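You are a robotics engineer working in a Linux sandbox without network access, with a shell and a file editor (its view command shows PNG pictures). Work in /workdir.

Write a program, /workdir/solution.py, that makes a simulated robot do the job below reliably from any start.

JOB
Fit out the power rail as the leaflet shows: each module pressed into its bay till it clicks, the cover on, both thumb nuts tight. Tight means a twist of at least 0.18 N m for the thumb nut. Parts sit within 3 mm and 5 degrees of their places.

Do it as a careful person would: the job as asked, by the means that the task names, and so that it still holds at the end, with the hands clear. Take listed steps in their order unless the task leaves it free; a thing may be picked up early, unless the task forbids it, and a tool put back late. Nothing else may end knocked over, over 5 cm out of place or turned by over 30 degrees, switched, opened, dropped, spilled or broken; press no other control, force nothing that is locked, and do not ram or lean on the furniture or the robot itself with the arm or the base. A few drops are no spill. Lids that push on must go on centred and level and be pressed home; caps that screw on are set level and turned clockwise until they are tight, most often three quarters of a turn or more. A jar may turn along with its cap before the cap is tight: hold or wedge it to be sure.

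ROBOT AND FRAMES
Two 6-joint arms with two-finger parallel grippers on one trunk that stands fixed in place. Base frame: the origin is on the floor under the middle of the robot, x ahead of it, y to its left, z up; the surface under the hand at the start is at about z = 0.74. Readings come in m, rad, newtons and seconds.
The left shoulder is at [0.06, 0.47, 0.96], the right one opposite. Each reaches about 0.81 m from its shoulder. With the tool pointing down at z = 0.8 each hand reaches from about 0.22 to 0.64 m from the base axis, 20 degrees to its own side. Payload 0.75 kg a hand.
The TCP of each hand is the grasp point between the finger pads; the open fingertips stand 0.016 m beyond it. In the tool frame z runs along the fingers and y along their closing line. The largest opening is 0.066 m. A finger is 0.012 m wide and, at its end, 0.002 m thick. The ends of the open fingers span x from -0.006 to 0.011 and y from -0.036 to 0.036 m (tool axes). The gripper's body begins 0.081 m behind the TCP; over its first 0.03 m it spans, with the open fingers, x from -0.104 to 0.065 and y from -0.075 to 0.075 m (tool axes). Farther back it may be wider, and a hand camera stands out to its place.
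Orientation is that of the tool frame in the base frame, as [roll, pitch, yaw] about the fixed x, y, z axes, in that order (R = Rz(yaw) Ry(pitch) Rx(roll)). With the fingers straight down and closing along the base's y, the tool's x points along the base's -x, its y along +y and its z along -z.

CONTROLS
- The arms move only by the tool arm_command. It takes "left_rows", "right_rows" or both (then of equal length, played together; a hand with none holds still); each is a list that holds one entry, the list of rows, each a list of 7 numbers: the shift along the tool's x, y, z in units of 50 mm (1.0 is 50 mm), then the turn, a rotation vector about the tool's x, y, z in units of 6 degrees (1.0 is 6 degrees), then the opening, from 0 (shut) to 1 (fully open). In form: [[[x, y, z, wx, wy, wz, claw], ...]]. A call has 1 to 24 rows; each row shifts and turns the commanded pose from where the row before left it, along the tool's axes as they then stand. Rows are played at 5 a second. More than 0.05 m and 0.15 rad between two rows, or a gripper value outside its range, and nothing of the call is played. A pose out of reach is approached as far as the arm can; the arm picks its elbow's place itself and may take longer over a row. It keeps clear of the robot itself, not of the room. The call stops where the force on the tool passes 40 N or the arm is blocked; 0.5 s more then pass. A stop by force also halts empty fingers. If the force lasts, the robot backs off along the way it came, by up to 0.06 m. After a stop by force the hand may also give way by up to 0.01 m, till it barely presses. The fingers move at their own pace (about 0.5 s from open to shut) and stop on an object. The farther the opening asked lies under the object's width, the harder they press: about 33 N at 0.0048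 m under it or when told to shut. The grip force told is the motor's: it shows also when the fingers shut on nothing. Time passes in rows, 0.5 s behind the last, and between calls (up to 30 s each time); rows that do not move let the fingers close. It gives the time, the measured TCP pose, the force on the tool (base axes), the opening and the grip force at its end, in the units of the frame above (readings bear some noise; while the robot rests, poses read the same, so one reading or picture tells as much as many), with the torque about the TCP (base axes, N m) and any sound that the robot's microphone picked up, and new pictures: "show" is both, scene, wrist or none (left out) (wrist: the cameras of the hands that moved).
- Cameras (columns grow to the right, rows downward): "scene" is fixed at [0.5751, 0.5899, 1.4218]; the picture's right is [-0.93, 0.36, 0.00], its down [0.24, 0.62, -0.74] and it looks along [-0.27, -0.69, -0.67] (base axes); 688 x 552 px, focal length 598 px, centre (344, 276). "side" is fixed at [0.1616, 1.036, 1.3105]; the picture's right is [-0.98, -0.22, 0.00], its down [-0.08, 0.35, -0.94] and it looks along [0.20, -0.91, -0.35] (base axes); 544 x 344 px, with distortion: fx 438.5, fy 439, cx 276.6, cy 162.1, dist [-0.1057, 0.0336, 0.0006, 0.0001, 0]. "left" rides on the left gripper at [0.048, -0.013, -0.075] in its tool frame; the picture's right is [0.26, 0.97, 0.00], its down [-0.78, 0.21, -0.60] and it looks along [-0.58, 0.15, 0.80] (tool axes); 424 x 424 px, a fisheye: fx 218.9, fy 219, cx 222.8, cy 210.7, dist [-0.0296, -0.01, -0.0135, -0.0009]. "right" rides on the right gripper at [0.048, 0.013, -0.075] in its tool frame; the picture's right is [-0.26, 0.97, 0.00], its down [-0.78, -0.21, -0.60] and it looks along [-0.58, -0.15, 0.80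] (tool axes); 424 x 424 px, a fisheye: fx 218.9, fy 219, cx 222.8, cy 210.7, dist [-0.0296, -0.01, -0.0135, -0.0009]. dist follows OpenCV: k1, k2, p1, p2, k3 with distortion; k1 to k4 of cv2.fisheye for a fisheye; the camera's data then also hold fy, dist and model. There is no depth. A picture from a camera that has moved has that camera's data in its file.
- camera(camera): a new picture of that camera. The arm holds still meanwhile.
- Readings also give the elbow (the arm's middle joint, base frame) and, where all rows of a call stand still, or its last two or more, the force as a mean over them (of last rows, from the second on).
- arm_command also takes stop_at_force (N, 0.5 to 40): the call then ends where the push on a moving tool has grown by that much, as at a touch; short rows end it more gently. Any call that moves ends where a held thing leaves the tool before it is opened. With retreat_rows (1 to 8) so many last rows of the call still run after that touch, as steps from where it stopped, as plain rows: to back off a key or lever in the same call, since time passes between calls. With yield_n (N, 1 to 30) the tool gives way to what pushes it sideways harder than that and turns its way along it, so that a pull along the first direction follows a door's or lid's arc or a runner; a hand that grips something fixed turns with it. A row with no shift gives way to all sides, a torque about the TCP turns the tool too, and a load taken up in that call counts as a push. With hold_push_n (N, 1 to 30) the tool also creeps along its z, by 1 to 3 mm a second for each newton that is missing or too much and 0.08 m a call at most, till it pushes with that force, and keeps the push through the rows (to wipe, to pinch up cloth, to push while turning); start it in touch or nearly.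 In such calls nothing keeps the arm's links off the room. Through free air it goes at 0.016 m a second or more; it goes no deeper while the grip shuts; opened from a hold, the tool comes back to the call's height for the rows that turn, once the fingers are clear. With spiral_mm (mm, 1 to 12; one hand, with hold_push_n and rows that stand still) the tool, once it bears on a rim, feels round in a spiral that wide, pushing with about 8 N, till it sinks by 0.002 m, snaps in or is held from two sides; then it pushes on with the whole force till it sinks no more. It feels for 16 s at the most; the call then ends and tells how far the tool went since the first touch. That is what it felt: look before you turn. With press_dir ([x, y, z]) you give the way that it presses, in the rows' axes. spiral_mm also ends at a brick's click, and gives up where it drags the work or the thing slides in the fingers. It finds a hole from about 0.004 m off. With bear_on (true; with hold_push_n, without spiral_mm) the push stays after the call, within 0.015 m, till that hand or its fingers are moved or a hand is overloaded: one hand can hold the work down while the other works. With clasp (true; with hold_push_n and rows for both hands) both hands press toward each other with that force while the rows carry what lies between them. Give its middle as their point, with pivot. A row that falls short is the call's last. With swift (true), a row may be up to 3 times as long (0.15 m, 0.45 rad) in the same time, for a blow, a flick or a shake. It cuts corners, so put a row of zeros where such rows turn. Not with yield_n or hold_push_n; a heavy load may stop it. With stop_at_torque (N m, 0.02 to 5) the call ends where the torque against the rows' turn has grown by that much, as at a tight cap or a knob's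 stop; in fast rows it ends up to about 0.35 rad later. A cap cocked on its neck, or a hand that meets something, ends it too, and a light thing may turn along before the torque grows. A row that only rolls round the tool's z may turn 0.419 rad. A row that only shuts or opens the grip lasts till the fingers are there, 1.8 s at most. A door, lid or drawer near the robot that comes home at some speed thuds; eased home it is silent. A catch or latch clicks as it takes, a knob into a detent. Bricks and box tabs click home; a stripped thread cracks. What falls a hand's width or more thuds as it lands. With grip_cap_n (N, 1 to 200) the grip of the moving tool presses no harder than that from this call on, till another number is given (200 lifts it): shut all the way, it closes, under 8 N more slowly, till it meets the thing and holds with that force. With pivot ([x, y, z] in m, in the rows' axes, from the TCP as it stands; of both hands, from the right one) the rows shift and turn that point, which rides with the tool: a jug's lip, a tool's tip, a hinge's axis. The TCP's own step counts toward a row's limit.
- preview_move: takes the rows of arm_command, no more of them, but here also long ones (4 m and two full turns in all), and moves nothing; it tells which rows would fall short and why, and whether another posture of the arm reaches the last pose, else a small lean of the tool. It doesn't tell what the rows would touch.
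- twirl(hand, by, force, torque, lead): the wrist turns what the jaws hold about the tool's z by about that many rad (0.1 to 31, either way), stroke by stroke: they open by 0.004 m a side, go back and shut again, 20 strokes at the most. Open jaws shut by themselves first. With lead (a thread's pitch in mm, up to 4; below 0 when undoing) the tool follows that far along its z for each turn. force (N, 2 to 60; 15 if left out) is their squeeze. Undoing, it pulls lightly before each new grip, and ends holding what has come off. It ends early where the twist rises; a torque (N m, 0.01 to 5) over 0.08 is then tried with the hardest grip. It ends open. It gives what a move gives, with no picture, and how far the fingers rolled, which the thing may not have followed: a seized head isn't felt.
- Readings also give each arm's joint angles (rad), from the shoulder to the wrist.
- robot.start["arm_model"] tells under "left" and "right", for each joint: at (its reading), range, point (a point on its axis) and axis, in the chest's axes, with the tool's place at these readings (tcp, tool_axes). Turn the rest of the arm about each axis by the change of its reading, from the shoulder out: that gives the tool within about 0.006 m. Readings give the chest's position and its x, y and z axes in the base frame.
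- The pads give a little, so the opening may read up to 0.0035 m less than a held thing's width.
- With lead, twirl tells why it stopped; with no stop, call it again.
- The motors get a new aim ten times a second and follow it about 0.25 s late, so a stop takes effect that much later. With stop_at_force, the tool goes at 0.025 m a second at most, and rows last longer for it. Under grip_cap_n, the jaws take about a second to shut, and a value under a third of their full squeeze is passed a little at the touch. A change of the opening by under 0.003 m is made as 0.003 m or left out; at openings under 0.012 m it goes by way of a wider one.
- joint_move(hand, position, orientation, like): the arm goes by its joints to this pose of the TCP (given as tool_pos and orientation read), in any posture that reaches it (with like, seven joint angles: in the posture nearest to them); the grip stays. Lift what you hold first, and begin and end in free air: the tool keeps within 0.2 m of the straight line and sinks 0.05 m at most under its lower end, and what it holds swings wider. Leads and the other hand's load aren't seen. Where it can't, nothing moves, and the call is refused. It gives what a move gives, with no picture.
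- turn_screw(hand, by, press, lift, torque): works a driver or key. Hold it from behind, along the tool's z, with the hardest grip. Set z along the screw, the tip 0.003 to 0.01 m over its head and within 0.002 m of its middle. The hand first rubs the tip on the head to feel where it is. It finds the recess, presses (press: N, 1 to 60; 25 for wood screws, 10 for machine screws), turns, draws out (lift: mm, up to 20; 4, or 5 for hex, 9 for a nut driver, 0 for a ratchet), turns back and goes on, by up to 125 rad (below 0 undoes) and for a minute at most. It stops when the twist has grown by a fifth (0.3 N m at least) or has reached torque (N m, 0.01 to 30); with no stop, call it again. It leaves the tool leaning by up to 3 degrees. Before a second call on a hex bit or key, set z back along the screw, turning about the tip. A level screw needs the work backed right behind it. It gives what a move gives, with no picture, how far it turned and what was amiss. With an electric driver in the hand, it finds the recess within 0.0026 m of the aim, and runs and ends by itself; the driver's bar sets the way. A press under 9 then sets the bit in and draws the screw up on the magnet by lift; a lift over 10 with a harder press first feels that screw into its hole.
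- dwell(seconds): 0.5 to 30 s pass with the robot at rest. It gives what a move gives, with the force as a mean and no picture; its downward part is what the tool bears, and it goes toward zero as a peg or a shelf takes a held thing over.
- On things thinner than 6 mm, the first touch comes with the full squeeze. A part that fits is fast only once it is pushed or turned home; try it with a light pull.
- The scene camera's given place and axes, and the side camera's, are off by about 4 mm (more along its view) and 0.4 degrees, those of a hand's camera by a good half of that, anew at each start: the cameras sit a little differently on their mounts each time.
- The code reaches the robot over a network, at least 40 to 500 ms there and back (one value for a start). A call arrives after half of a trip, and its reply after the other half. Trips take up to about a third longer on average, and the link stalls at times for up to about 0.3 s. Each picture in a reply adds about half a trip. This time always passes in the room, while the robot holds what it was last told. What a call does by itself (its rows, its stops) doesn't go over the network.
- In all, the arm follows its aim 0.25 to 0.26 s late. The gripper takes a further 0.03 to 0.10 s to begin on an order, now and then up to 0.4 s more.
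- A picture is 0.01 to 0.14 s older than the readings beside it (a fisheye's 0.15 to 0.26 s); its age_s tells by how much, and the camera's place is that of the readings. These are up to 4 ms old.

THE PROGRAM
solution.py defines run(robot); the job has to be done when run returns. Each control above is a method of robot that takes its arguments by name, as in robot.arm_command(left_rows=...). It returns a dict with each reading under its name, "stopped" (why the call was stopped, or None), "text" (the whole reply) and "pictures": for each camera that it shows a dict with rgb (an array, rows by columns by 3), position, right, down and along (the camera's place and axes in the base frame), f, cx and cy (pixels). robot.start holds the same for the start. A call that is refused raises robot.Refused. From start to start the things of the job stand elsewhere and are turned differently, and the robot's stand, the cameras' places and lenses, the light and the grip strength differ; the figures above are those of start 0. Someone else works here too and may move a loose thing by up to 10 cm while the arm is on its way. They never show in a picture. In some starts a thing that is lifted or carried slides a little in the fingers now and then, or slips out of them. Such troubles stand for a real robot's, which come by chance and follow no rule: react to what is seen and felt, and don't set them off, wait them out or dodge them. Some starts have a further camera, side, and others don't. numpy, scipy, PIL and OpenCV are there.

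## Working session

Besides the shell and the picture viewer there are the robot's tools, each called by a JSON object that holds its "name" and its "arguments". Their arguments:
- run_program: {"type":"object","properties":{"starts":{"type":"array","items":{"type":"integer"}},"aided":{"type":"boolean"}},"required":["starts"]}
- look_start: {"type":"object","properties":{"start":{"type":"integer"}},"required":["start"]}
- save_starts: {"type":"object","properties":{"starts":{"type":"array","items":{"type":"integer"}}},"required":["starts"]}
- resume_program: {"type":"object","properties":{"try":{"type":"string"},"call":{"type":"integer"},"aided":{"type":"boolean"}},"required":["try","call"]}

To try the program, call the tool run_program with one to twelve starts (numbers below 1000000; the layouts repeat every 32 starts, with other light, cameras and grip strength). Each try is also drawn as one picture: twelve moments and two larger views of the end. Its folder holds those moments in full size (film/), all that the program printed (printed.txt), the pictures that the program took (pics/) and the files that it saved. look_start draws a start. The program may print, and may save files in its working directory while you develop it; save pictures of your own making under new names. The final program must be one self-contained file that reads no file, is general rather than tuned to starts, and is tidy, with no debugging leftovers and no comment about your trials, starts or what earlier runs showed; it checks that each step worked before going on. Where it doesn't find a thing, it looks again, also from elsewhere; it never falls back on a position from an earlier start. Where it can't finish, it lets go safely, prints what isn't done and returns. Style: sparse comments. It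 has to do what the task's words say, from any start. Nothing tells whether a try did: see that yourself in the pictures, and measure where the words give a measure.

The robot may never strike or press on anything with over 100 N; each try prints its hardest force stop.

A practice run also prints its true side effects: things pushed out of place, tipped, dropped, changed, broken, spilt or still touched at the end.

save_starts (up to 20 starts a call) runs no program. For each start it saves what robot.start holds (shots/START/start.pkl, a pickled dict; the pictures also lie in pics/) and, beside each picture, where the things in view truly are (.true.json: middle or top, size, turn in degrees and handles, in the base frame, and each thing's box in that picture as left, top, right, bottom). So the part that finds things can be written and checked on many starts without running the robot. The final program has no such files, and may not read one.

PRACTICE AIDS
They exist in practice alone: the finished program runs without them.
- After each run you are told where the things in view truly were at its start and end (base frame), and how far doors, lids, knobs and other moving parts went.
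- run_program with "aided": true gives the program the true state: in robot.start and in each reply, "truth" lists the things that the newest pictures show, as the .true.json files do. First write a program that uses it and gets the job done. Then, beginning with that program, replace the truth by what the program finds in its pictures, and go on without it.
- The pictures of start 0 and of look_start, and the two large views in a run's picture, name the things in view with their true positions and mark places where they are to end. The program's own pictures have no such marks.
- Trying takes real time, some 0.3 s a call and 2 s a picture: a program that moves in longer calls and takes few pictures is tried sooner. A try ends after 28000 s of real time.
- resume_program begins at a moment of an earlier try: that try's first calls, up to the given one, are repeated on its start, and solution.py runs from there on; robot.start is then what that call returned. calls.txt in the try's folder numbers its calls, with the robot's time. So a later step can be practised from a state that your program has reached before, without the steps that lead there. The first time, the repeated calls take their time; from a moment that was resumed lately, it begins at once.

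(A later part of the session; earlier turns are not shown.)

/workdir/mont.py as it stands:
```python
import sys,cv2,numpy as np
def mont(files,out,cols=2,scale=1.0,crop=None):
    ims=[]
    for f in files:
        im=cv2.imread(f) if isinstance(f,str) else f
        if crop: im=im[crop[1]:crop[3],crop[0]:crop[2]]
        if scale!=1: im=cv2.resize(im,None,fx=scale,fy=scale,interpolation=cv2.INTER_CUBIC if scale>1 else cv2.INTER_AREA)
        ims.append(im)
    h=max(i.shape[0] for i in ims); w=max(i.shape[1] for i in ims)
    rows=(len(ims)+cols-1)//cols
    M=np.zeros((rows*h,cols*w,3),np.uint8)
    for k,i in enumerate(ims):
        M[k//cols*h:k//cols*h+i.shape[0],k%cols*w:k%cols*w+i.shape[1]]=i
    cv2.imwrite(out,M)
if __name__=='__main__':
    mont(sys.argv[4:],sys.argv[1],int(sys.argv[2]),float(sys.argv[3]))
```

View /workdir/v/a.png

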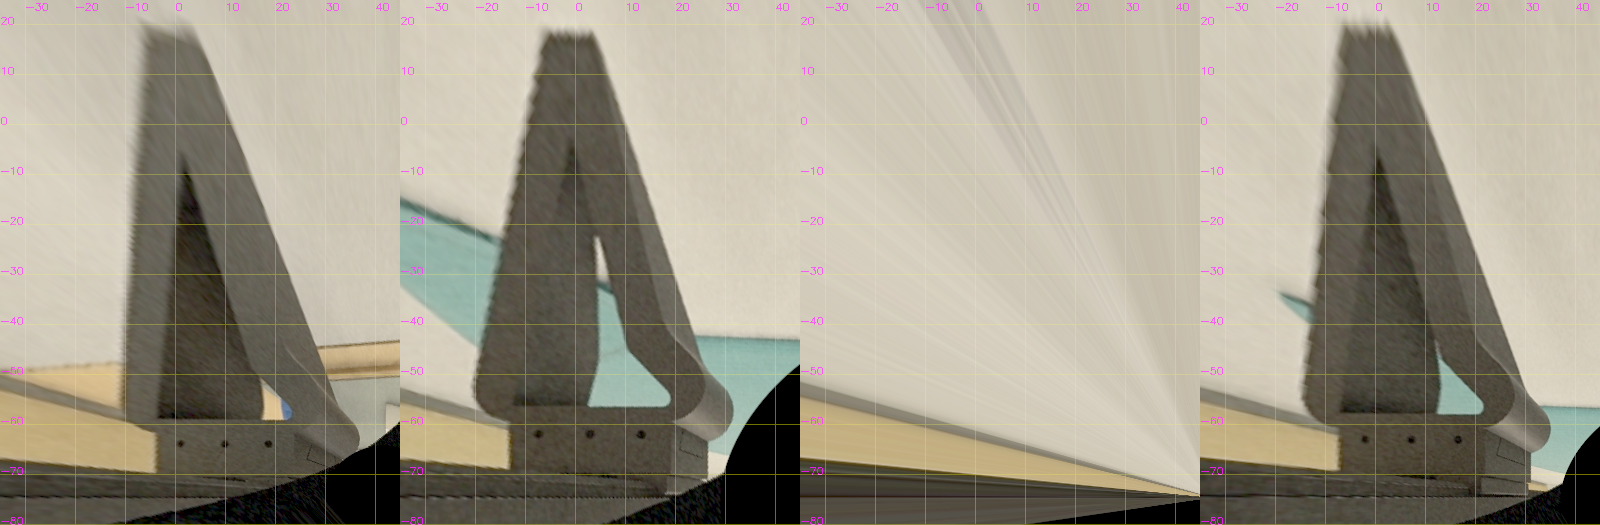

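```bash
cd /workdir && ls -la . src exp runs && cat src/00_head.py src/10_kin.py src/20_cam.py
```

```text
.:
total 108
drwxr-xr-x  9 agent agent  4096 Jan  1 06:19 .
drwxr-xr-x 22 root  root   4096 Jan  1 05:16 ..
-rw-r--r--  1 agent agent  3686 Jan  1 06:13 F.pkl
-rw-r--r--  1 agent agent   695 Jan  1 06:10 an1.py
-rw-r--r--  1 agent agent  1494 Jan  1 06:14 an2.py
-rw-r--r--  1 agent agent   856 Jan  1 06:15 an3.py
-rw-r--r--  1 agent agent   602 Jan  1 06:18 an4.py
-rw-r--r--  1 agent agent   806 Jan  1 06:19 an5.py
-rw-r--r--  1 agent agent   578 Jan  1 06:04 dump.py
drwxr-xr-x  2 agent agent  4096 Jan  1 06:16 exp
-rw-r--r--  1 agent agent   951 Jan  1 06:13 g.pkl
-rw-r--r--  1 agent agent  7138 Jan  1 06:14 geo.py
-rw-r--r--  1 agent agent  1232 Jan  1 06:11 lib.py
-rw-r--r--  1 agent agent   727 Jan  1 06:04 mont.py
drwxr-xr-x  2 agent agent  4096 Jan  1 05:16 pics
drwxr-xr-x  5 agent agent  4096 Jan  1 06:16 runs
drwxr-xr-x 34 agent agent  4096 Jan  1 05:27 shots
-rw-r--r--  1 agent agent 19037 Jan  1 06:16 solution.py
drwxr-xr-x  2 agent agent  4096 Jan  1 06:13 src
drwxr-xr-x  3 agent agent  4096 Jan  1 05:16 start0
drwxr-xr-x  2 agent agent  4096 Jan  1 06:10 v

exp:
total 24
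drwxr-xr-x 2 agent agent 4096 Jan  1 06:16 .
drwxr-xr-x 9 agent agent 4096 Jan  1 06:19 ..
-rw-r--r-- 1 agent agent 1321 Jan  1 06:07 e1.py
-rw-r--r-- 1 agent agent 2530 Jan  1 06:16 e2.py
-rw-r--r-- 1 agent agent 1421 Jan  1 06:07 r1.py
-rw-r--r-- 1 agent agent 1738 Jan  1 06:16 r2.py

runs:
total 20
drwxr-xr-x 5 agent agent 4096 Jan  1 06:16 .
drwxr-xr-x 9 agent agent 4096 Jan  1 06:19 ..
drwxr-xr-x 3 agent agent 4096 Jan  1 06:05 003_start1
drwxr-xr-x 4 agent agent 4096 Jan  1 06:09 004_start1
drwxr-xr-x 4 agent agent 4096 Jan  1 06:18 005_start6

src:
total 32
drwxr-xr-x 2 agent agent 4096 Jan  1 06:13 .
drwxr-xr-x 9 agent agent 4096 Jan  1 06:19 ..
-rw-r--r-- 1 agent agent 1414 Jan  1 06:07 00_head.py
-rw-r--r-- 1 agent agent 2450 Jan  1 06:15 10_kin.py
-rw-r--r-- 1 agent agent 2435 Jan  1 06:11 20_cam.py
-rw-r--r-- 1 agent agent 8470 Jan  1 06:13 30_fit.py
import itertools
import math

import cv2
import numpy as np
from scipy.spatial.transform import Rotation

X, Y, Z = np.eye(3)
MM = 0.001
DEG = math.pi / 180


# ---------------------------------------------------------------- poses

def unit(v):
    return v / np.linalg.norm(v, axis=-1, keepdims=True)


def rot(vector):
    return cv2.Rodrigues(np.asarray(vector, float))[0]


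def rotvec(matrix):
    return Rotation.from_matrix(matrix[:3, :3]).as_rotvec()


def pose(position=(0, 0, 0), axes=None):
    T = np.eye(4)
    T[:3, 3] = position
    if axes is not None:
        T[:3, :3] = axes
    return T


def inv(T):
    return pose(-T[:3, :3].T @ T[:3, 3], T[:3, :3].T)


def apply(T, points):
    return np.asarray(points, float) @ T[:3, :3].T + T[:3, 3]


def shifted(T, by):
    return pose(T[:3, 3] + by, T[:3, :3])


def turned(T, vector, about):
    R = rot(vector)
    return pose(about + R @ (T[:3, 3] - about), R @ T[:3, :3])


def apart(A, B):
    return np.linalg.norm(A[:3, 3] - B[:3, 3]), np.linalg.norm(rotvec(inv(A) @ B))


def between(A, B, s):
    return pose(A[:3, 3] + s * (B[:3, 3] - A[:3, 3]), A[:3, :3] @ rot(s * rotvec(inv(A) @ B)))


def wrap(angle):
    return (angle + math.pi) % (2 * math.pi) - math.pi


def tool_axes(heading, lean):
    """Fingers point down and lean towards the heading; the camera is on the rear side."""
    return rot(Z * heading) @ rot(Y * (math.pi - lean))


# ---------------------------------------------------------------- arm geometry

class Chain:
    """Closed-form kinematics. Angles: swing, shoulder, elbow, forearm roll, wrist pitch, tool roll."""

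    JOINTS = [0, 1, 3, 4, 5, 6]

    def __init__(self, start, side):
        model = start["arm_model"][side]
        points = np.array(model["point"])[self.JOINTS]
        axes = np.array(model["axis"])[self.JOINTS]
        tcp = np.array(model["tcp"])
        at = np.array(model["at"])[self.JOINTS]
        self.shoulder = points[1] + start["chest position"]
        upper, fore, hand = points[2] - points[1], points[4] - points[2], tcp - points[4]
        self.upper, self.fore, self.hand = (np.linalg.norm(v) for v in (upper, fore, hand))
        self.crank = math.acos(upper[2] / self.upper) - at[1]
        self.sign = np.sign([axes[0, 2], 1, 1, axes[3] @ fore, 1, axes[5] @ hand])
        self.limits = np.sort(np.array(model["range"])[self.JOINTS] * self.sign[:, None])

    def joints(self, q):
        return [float(v) for v in np.insert(q * self.sign, 2, 0.0)]

    def links(self, q):
        R = rot(Z * q[0])
        elbow = self.shoulder + R @ rot(Y * (q[1] + self.crank))[:, 2] * self.upper
        R = R @ rot(Y * (q[1] + q[2]))
        wrist = elbow + R[:, 2] * self.fore
        R = R @ rot(Z * q[3]) @ rot(Y * q[4]) @ rot(Z * q[5])
        return elbow, wrist, pose(wrist + R[:, 2] * self.hand, R)

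    def forward(self, q):
        return self.links(q)[2]

    def stretch(self, T):
        return np.linalg.norm(T[:3, 3] - T[:3, 2] * self.hand - self.shoulder)

    def inverse(self, T):
        w = T[:3, 3] - T[:3, 2] * self.hand - self.shoulder
        d = min(np.linalg.norm(w), self.upper + self.fore - 1e-6)
        bend = math.acos(max(-1, (d * d - self.upper ** 2 - self.fore ** 2) / (2 * self.upper * self.fore)))
        lift = math.atan2(self.fore * math.sin(bend), self.upper + self.fore * math.cos(bend))
        q0 = math.atan2(w[1], w[0])
        q1 = math.atan2(math.hypot(w[0], w[1]), w[2]) - lift - self.crank
        q2 = bend + self.crank
        M = (rot(Z * q0) @ rot(Y * (q1 + q2))).T @ T[:3, :3]
        return np.array([q0, q1, q2, math.atan2(M[1, 2], M[0, 2]), math.acos(min(1, M[2, 2])),
                         math.atan2(M[2, 1], -M[2, 0])])

    def jacobian(self, q):
        T = self.forward(q)
        return np.stack([offset_of(self.forward(q + 1e-6 * e), T) / 1e-6 for e in np.eye(6)], 1)


# ---------------------------------------------------------------- cameras

class View:
    """A picture with its lens and its place."""

    def __init__(self, picture):
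        self.rgb = np.asarray(picture["rgb"])
        self.focal = np.array([picture["f"], picture.get("fy", picture["f"])], float)
        self.centre = np.array([picture["cx"], picture["cy"]], float)
        self.fisheye = picture.get("model") == "fisheye"
        self.dist = np.array(picture.get("dist", np.zeros(5)), float)
        axes = np.array([picture["right"], picture["down"], picture["along"]], float).T
        self.T = pose(picture["position"], Rotation.from_matrix(axes).as_matrix())

    def pixels(self, p):
        """Pixels of points in the camera's own frame."""
        k = self.dist
        r = np.hypot(p[..., 0], p[..., 1]) + 1e-12
        if self.fisheye:
            a = np.minimum(np.arctan2(r, p[..., 2]), 1.35)
            s = a * a
            d = a * (1 + s * (k[0] + s * (k[1] + s * (k[2] + s * k[3]))))
        else:
            a = np.minimum(r / np.maximum(p[..., 2], 1e-6), 1.3)
            s = a * a
            d = a * (1 + s * (k[0] + s * (k[1] + s * k[4])))
        return p[..., :2] * (d / r)[..., None] * self.focal + self.centre

    def project(self, points):
        return self.pixels(apply(inv(self.T), points))

    def rays(self, pixels):
        """Directions in the base frame."""
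        k = self.dist
        m = (np.asarray(pixels, float) - self.centre) / self.focal
        d = np.linalg.norm(m, axis=-1) + 1e-12
        a = d.copy()
        for _ in range(8):
            s = np.minimum(a * a, 1.8)
            a = d / (1 + s * (k[0] + s * (k[1] + s * (k[2] + s * k[3] if self.fisheye else k[4]))))
        if not self.fisheye:
            a = np.arctan(a)
        return np.concatenate([m * (np.sin(a) / d)[..., None], np.cos(a)[..., None]], -1) @ self.T[:3, :3].T

    def on_level(self, pixels, z):
        d = self.rays(pixels)
        return self.T[:3, 3] + d * ((z - self.T[2, 3]) / np.minimum(d[..., 2], -1e-3))[..., None]


def sample(image, pixels):
    flat = np.asarray(pixels, np.float32).reshape(-1, 2)
    grid = np.zeros((-(-len(flat) // 1024) * 1024 + 1024, 2), np.float32)
    grid[:len(flat)] = flat
    values = cv2.remap(image, grid.reshape(-1, 1024, 2), None, cv2.INTER_LINEAR)
    return values.reshape(-1, *image.shape[2:])[:len(flat)].reshape(*pixels.shape[:-1], *image.shape[2:])
```

```bash
cd /workdir && cat src/30_fit.py lib.py geo.py
```

```text
# ---------------------------------------------------------------- fitting shapes to pictures

ANY = np.zeros(3)
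LIGHT = np.ones(3) / 3
DARK = -LIGHT
WARM = np.array([0.7, 0.0, -0.7])


class Shape:
    """Edges to look for and boxes that block the view. It is given in mm and kept in m.

    Each edge point holds its place, its direction, the way to its inner side and a cue:
    the colour step to be expected going inward."""

    def __init__(self, spacing):
        self.spacing = spacing
        self.edges = np.zeros((0, 4, 3))
        self.boxes = np.zeros((0, 2, 3))
        self.barrels = []

    def _add(self, points, along, inward, cue):
        rows = np.stack(np.broadcast_arrays(points * MM, along, np.asarray(inward, float), cue), 1)
        self.edges = np.concatenate([self.edges, rows])

    def line(self, a, b, inward=Z, cue=ANY, trim=1.0, count=None):
        a, b = np.array(a, float), np.array(b, float)
        length = np.linalg.norm(b - a)
        n = count or max(1, int(length / self.spacing))
        s = trim + (np.arange(n) + 0.5) / n * (length - 2 * trim)
        self._add(a + s[:, None] * (b - a) / length, (b - a) / length, inward, cue)

    def rectangle(self, centre, hx, hy, cue=ANY, trim=1.0, axes=(X, Y)):
        u, v = axes
        for s in (-1, 1):
            self.line(centre + s * hy * v - hx * u, centre + s * hy * v + hx * u, -s * v, cue, trim)
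            self.line(centre + s * hx * u - hy * v, centre + s * hx * u + hy * v, -s * u, cue, trim)

    def circle(self, centre, radius, cue=ANY, count=12):
        a = np.arange(count) * 2 * math.pi / count
        out = np.stack([np.cos(a), np.sin(a), 0 * a], 1)
        self._add(centre + radius * out, np.cross(Z, out), -out, cue)

    def box(self, lo, hi):
        self.boxes = np.concatenate([self.boxes, np.sort(np.array([lo, hi], float), 0)[None] * MM])

    def barrel(self, foot, radius, height, cue=ANY):
        self.barrels.append((np.array(foot, float) * MM, radius * MM, height * MM, cue))

    def outline(self, eye):
        """All edge points as seen from the eye, with the flanks of the round pieces."""
        rows = [self.edges]
        for foot, radius, height, cue in self.barrels:
            to = (eye - foot)[:2]
            spread = math.acos(min(1, radius / (np.linalg.norm(to) + 1e-9)))
            for a in math.atan2(to[1], to[0]) + np.array([-spread, spread]):
                out = np.array([math.cos(a), math.sin(a), 0])
                rows.append([[foot + out * radius + Z * height * s, Z, -out, cue] for s in np.linspace(0.15, 0.85, 5)])
        return np.concatenate(rows)

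    def hides(self, points, eye, margin):
        """Which of the points this shape hides from the eye, all in its own frame."""
        d = (eye - points)[:, None] + 1e-12
        a = (self.boxes[:, 0] - margin - points[:, None]) / d
        b = (self.boxes[:, 1] + margin - points[:, None]) / d
        near, far = np.minimum(a, b).max(2), np.maximum(a, b).min(2)
        hidden = ((near < far) & (far > 0) & (near < 1)).any(1)
        d = d[:, 0]
        for foot, radius, height, _ in self.barrels:
            p = points - foot
            dd = (d[:, :2] ** 2).sum(1)
            mid = -(p[:, :2] * d[:, :2]).sum(1) / dd
            gap = mid ** 2 - ((p[:, :2] ** 2).sum(1) - (radius + margin) ** 2) / dd
            half = np.sqrt(np.maximum(gap, 0))
            a, b = (-margin - p[:, 2]) / d[:, 2], (height + margin - p[:, 2]) / d[:, 2]
            near, far = np.maximum(mid - half, np.minimum(a, b)), np.minimum(mid + half, np.maximum(a, b))
            hidden |= (gap > 0) & (near < far) & (far > 0) & (near < 1)
        return hidden


class Picture(View):
    """A view in which shapes can be fitted. The mask tells which pixels show the room."""

    def __init__(self, picture):
        super().__init__(picture)
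        self.smooth = cv2.GaussianBlur(self.rgb.astype(np.float32), (0, 0), 0.6)
        self.mask = np.zeros(self.rgb.shape[:2], np.uint8)
        self.mask[3:-3, 3:-3] = 255

    def shows(self, points):
        p = apply(inv(self.T), points)
        return (sample(self.mask, self.pixels(p)) > 250) & (p[..., 2] > 0.3 * np.linalg.norm(p, axis=-1))

    def visible(self, shape, T, others=()):
        """The edge points of a shape at T that this picture shows."""
        eye = apply(inv(T), self.T[:3, 3])
        edges = shape.outline(eye)
        edges = edges[self.shows(apply(T, edges[:, 0]))]
        edges = edges[~shape.hides(edges[:, 0], eye, -0.25 * MM)]
        for other, at in others:
            edges = edges[~other.hides(apply(inv(at) @ T, edges[:, 0]), apply(inv(at), self.T[:3, 3]), 0.5 * MM)]
        return edges

    def trace(self, edges, T):
        """Pixels of the edge points and their inward normals in the picture."""
        C = inv(self.T) @ T
        at = self.pixels(apply(C, edges[:, 0]))
        along = unit(self.pixels(apply(C, edges[:, 0] + 1e-4 * edges[:, 1])) - at + 1e-12)
        inward = self.pixels(apply(C, edges[:, 0] + 1e-4 * edges[:, 2])) - at
        normal = along[:, ::-1] * [1, -1]
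        return at, normal * np.where((normal * inward).sum(1) < 0, -1, 1)[:, None]

    def steps(self, at, normal, cue, reach):
        """Offset and strength of the best colour step along each normal."""
        pitch = 0.5 if reach < 5 else 1.0
        t = np.arange(-reach - 2 * pitch, reach + 2.1 * pitch, pitch)
        line = at[:, None] + t[:, None] * normal[:, None]
        aside = (normal[:, ::-1] * [1, -1])[:, None] * 1.2
        rows = [sample(self.smooth, line + s * aside) for s in (-1, 0, 1)]
        profile = sum(rows) / 3
        level = profile.mean(1, keepdims=True)
        level = 0.5 * level + 0.5 * level.mean(2, keepdims=True) + 15
        slope = (profile[:, 2:] - profile[:, :-2]) / (2 * pitch * level)
        response = np.where(cue.any(1)[:, None], (slope * cue[:, None]).sum(2), np.sqrt((slope ** 2).mean(2)))
        left, mid, right = response[:, :-2], response[:, 1:-1], response[:, 2:]
        t = t[2:-2]
        merit = np.where((mid > left) & (mid >= right), np.sqrt(np.clip(mid, 0, 0.25)), 0) * np.exp(-(t / reach) ** 2)
        i, j = np.arange(len(at)), merit.argmax(1)
        shift = 0.5 * (left[i, j] - right[i, j]) / np.minimum(left[i, j] - 2 * mid[i, j] + right[i, j], -1e-9)
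        return t[j] + pitch * np.clip(shift, -1, 1), np.where(merit[i, j] > 0, mid[i, j], 0)

    def equations(self, edges, T, reach):
        """Normal equations for a small shift and turn of T about its origin, in the base axes."""
        at, normal = self.trace(edges, T)
        offset, strength = self.steps(at, normal, edges[:, 3], reach)
        points = apply(T, edges[:, 0])
        pull = np.stack([((self.project(points + 1e-5 * e) - at) * normal).sum(1) / 1e-5 for e in (X, Y, Z)], 1)
        J = np.hstack([pull, np.cross(points - T[:3, 3], pull)])
        trust = np.clip((strength - 0.015) / 0.05, 0, 1)
        return J, offset, trust


class Fit:
    def __init__(self, T, score, count, info):
        self.T, self.score, self.count, self.info = T, score, count, info


def nudged(T, d):
    return pose(T[:3, 3] + d[:3], rot(d[3:]) @ T[:3, :3])


def offset_of(T, origin):
    return np.concatenate([T[:3, 3] - origin[:3, 3], rotvec(T @ inv(origin))])


def refine(pictures, shape, T, slack, others=(), reaches=(8, 6, 4, 3, 2, 2, 1.5), prior=None):
    """Moves T till the shape's edges lie on those of the pictures. Slack is how far it may go from the prior."""
    prior = T if prior is None else prior
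    stiff = np.diag(1 / np.square(slack))
    info, score, count = np.zeros((6, 6)), 0.0, 0
    for k, reach in enumerate(reaches):
        if k % 3 == 0:
            seen = [(p, p.visible(shape, T, others)) for p in pictures]
        sets = [p.equations(edges, T, reach) for p, edges in seen if len(edges)]
        if not sets:
            break
        J, offset, trust = (np.concatenate(part) for part in zip(*sets))
        d, drift = np.zeros(6), offset_of(T, prior)
        for _ in range(4):
            miss = offset - J @ d
            weight = trust / (1 + (miss / (0.3 * reach)) ** 2) ** 2 / (0.5 + 0.15 * reach) ** 2
            info = (J.T * weight) @ J
            d = np.linalg.solve(info + stiff, (J.T * weight) @ offset - stiff @ drift)
        T = nudged(T, d)
        count = len(offset)
        score = float((trust * np.exp(-0.5 * ((offset - J @ d) / 0.6) ** 2)).sum() / (count + 5))
    return Fit(T, score, count, info)
import glob,json,pickle,sys
for _f in sorted(glob.glob('/workdir/src/*.py')): exec(compile(open(_f).read(),_f,'exec'))
from mont import mont
np.set_printoptions(precision=4,suppress=True,linewidth=200)
def loadpic(f):
    d=json.load(open(f.replace('.png','.json'))); d['rgb']=cv2.imread(f)[:,:,::-1].copy(); return d
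def load(f): return View(loadpic(f))
def logpics(run):
    return [e for e in pickle.load(open(run+'/log.pkl','rb')) if e['tag'].startswith('pic')]
def ortho(v,T,xr,yr,res,grid=0.01):
    xs=np.arange(*xr,res); ys=np.arange(*yr,res)
    P=np.stack(np.meshgrid(xs,ys[::-1]),-1); P=np.concatenate([P,0*P[...,:1]],-1)
    im=sample(v.rgb,v.project(apply(T,P)))[:,:,::-1].copy()
    if grid:
        o=im.copy()
        for x in np.arange(np.ceil(xr[0]/grid),xr[1]/grid): 
            u=int(round((x*grid-xr[0])/res)); cv2.line(o,(u,0),(u,9999),(0,255,255),1); cv2.putText(im,str(int(round(x*grid*1000))),(u,10),0,0.35,(255,0,255))
        for y in np.arange(np.ceil(yr[0]/grid),yr[1]/grid): 
            u=len(ys)-1-int(round((y*grid-yr[0])/res)); cv2.line(o,(0,u),(9999,u),(0,255,255),1); cv2.putText(im,str(int(round(y*grid*1000))),(0,u),0,0.35,(255,0,255))
        im=cv2.addWeighted(im,0.8,o,0.2,0)
    return im
from lib import *
def draw(p,items,scale=3,crop=None,others=()):
    im=cv2.resize(p.rgb[:,:,::-1],None,fx=scale,fy=scale,interpolation=cv2.INTER_CUBIC)
    for sh,T in items:
        e=p.visible(sh,T,[o for o in list(items)+list(others) if o[1] is not T])
        if not len(e): continue
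        at,n=p.trace(e,T); off,st=p.steps(at,n,e[:,3],2)
        for a,o,s in zip(at,off,st):
            c=(0,255,0) if abs(o)<0.7 and s>0.03 else (255,0,255)
            cv2.circle(im,tuple(np.round(((a+0.5)*scale-0.5)*16).astype(int)),16,c,-1,cv2.LINE_AA,4)
    if crop: im=im[int(crop[1]*scale):int(crop[3]*scale),int(crop[0]*scale):int(crop[2]*scale)]
    return im
def darkmask(p):
    if not p.fisheye: return
    g=p.smooth.max(2); m=(g<46).astype(np.uint8)
    m=cv2.morphologyEx(m,cv2.MORPH_OPEN,np.ones((3,3)))
    n,l=cv2.connectedComponents(m); m=np.isin(l,[l[0,0],l[-1,0],l[-1,-1],l[0,-1],l[410,212]])&(m>0)
    p.mask[cv2.dilate(m.astype(np.uint8),np.ones((11,11)))>0]=0
G=dict(rim=35,bay=23,bayy=23,pitch=51,slot=3.7,slotd=3,floor=6,sy=11,sw=1.2,sl=20,b0=108,b1=138,bw=23,bt=45,stud=123,sr=3,lab=90,l0=15,l1=27,L=142,W=29,top=63,
       cL=142,cW=29,win=20.5,winy=20.5,cp=51,hole=3.5,hx=123,ct=8, bL=309,bW=104,bz=0,cx=0,cy=-118,cz=12,bx=0,by=-60)
def rail(g,sp=4):
    s=Shape(sp); A=np.array; C=dict(count=8)
    h=g['rim']
    for k in (-1,1):
        s.line((-135,k*g['W'],h),(135,k*g['W'],h),count=50); s.line((k*g['L'],-22,h),(k*g['L'],22,h),**C)
        s.box((-142,k*g['bayy'],0),(142,k*g['W'],h))
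        s.box((k*(1.5*g['pitch']+g['bay']),-29,0),(k*142,29,h))
        s.box((k*g['b0'],-g['bw'],h),(k*g['b1'],g['bw'],g['bt']))
        for x in(g['b0'],g['b1']): s.line((k*x,-20,g['bt']),(k*x,20,g['bt']),**C)
        for y in(-1,1): s.line((k*111,y*g['bw'],g['bt']),(k*135,y*g['bw'],g['bt']),count=6)
        s.barrel((k*g['stud'],0,g['bt']),g['sr'],g['top']-g['bt'])
    for i in range(4):
        c=(i-1.5)*g['pitch']; b=g['bay']
        for k in(-1,1):
            s.line((c+k*b,-21,h),(c+k*b,21,h),-k*X,DARK,**C)
            s.line((c+k*5,g['bayy'],h),(c+k*21,g['bayy'],h),-Y,DARK,count=4)
            s.line((c+k*b,-21,g['floor']),(c+k*b,21,g['floor']),-k*X,LIGHT,count=5)
            s.line((c+k*5,g['bayy'],g['floor']),(c+k*21,g['bayy'],g['floor']),-Y,LIGHT,count=3)
            s.line((c+k*g['slot'],23.5,h),(c+k*g['slot'],25.5,h),-k*X,DARK,trim=0,count=1)
            for j in(-1,0,1): s.line((c-18,j*g['sy']+k*g['sw'],g['floor']),(c+18,j*g['sy']+k*g['sw'],g['floor']),-k*Y,WARM,count=4)
        s.line((c-3,g['bayy']+g['slotd'],h),(c+3,g['bayy']+g['slotd'],h),-Y,DARK,count=2)
        s.line((c-21,-g['bayy'],h),(c+21,-g['bayy'],h),Y,DARK,**C)
        if i: s.box((c-b,-29,0),(c-g['pitch']+b,29,h))
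    for z,k in((g['l0'],1),(g['l1'],-1)): s.line((-80,-g['W'],z),(80,-g['W'],z),k*Z,DARK,count=20)
    for k in(-1,1): s.line((k*g['lab'],-g['W'],17),(k*g['lab'],-g['W'],25),-k*X,DARK,count=3)
    return s
def cover(g):
    s=Shape(4);h=g['ct']
    for k in(-1,1):
        for z in(0,h):
            s.line((-135,k*g['cW'],z),(135,k*g['cW'],z),-k*Y,DARK if z==0 else ANY,count=40); s.line((k*g['cL'],-22,z),(k*g['cL'],22,z),-k*X,DARK if z==0 else ANY,count=8)
        s.box((-142,k*g['winy'],0),(142,k*g['cW'],h)); s.box((k*(1.5*g['cp']+g['win']),-29,0),(k*142,29,h))
        s.circle(np.array([k*g['hx'],0,h]),g['hole'],DARK,10)
    for i in range(4):
        c=(i-1.5)*g['cp']
        for k in(-1,1):
            for z in(0,h):
                s.line((c+k*g['win'],-18,z),(c+k*g['win'],18,z),-k*X,LIGHT if z==0 else ANY,count=6)
                s.line((c-18,k*g['winy'],z),(c+18,k*g['winy'],z),-k*Y,LIGHT if z==0 else ANY,count=6)
        if i: s.box((c-g['win'],-29,0),(c-g['cp']+g['win'],29,h))
    return s
def board(g):
    s=Shape(8)
    for k in(-1,1):
        s.line((-300,k*g['bW'],g['bz']),(300,k*g['bW'],g['bz']),-k*Y,-WARM,count=60); s.line((k*g['bL'],-100,g['bz']),(k*g['bL'],100,g['bz']),-k*X,-WARM,count=24)
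    return s
def merge(items):
    s=Shape(4)
    for sh,d in items:
        d=np.array(d)*MM; e=sh.edges.copy(); e[:,0]+=d; s.edges=np.concatenate([s.edges,e]); s.boxes=np.concatenate([s.boxes,sh.boxes+d]); s.barrels+=[(b[0]+d,*b[1:]) for b in sh.barrels]
    return s
def scene(g): return merge([(rail(g),(0,0,0)),(cover(g),(g['cx'],g['cy'],g['cz'])),(board(g),(g['bx'],g['by'],0))])
def camfit(p,sh,T,n=40,seed=0):
    rng=np.random.default_rng(seed); best=None
    c=p.T[:3,3]+p.T[:3,2]*0.09
    for i in range(n):
        T0=T if best is None or i%2 else best.T
        if i: T0=shifted(turned(T0,rng.normal(size=3)*3*DEG*(1 if i%2 else .4),c),rng.normal(size=3)*(0.005 if i%2 else .002))
        f=refine([p],sh,T0,[.03]*3+[.2]*3,reaches=(14,10,8,6,4,3,2,2))
        if best is None or f.score>best.score: best=f
    return best
def visidx(p,sh,T):
    eye=apply(inv(T),p.T[:3,3]); e=sh.outline(eye)
    return eye,np.flatnonzero(p.shows(apply(T,e[:,0]))&~sh.hides(e[:,0],eye,-0.25*MM))
def bundle(build,g,free,obs,reaches=(6,5,4,3,3,2,2,2,1.5,1.5),slack=[.02]*3+[.1]*3):
    """obs: list of [picture,T]"""
    g=dict(g); n=len(free)
    for reach in reaches:
        sh=build(g); shs=[build({**g,k:g[k]+0.05}) for k in free]
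        blocks=[]
        for p,T in obs:
            eye,ix=visidx(p,sh,T); e=sh.outline(eye)[ix]
            J,off,tr=p.equations(e,T,reach)
            Jg=np.stack([(((s.outline(eye)[ix][:,0]-e[:,0])@T[:3,:3].T)*J[:,:3]).sum(1)/0.05 for s in shs],1)
            blocks.append((J,Jg,off,tr))
        dg=np.zeros(n); dp=[np.zeros(6) for _ in obs]
        for it in range(4):
            A=np.eye(n)/9; b=np.zeros(n); keep=[]; res=[]
            for (J,Jg,off,tr),d in zip(blocks,dp):
                miss=off-J@d-Jg@dg; w=tr/(1+(miss/(0.4*reach))**2)**2; res.append(miss[tr>.5])
                Hpp=np.linalg.inv((J.T*w)@J+np.diag(1/np.square(slack))); Hpg=(J.T*w)@Jg; bp=(J.T*w)@off
                A+=(Jg.T*w)@Jg-Hpg.T@Hpp@Hpg; b+=(Jg.T*w)@off-Hpg.T@Hpp@bp; keep.append((Hpp,Hpg,bp))
            dg=np.linalg.solve(A,b); dp=[H@(bp-Hg@dg) for H,Hg,bp in keep]
        for k,d in zip(free,dg): g[k]+=d
        for o,d in zip(obs,dp): o[1]=nudged(o[1],d)
    sd=np.sqrt(np.diag(np.linalg.inv(A)))*.4
    print('median miss',np.median(np.abs(np.concatenate(res))))
    print(', '.join(f'{k}={g[k]:.2f}({s:.2f})' for k,s in zip(free,sd)))
    return g
GM=dict(w=22.5,wy=22.5,h=38,t=19.5,ty=19.5,top=47,rw=3,rd=2.5,r0=0,r1=20,z0=0)
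def module(g):
    s=Shape(3);A=np.array;C=dict(count=12)
    for w,wy,z0,z1 in((g['w'],g['wy'],g['z0'],g['h']),(g['t'],g['ty'],g['h'],g['top'])):
        s.box((-w,-wy,z0),(w,wy,z1))
        for k in(-1,1):
            for z in(z0,z1):
                s.line((-18,k*wy,z),(18,k*wy,z),**C); s.line((k*w,-18,z),(k*w,18,z),**C)
            for j in(-1,1): s.line((k*w,j*wy,z0),(k*w,j*wy,z1),X,count=10 if z1<42 else 3)
    s.box((-g['rw'],g['wy'],g['r0']),(g['rw'],g['wy']+g['rd'],g['r1']))
    for k in(-1,1):
        for y in(g['wy'],g['wy']+g['rd']): s.line((k*g['rw'],y,g['r0']),(k*g['rw'],y,g['r1']),X,count=6)
    for z in(g['r0'],g['r1']): s.line((-2.5,g['wy']+g['rd'],z),(2.5,g['wy']+g['rd'],z),count=2,trim=0)
    return s
```

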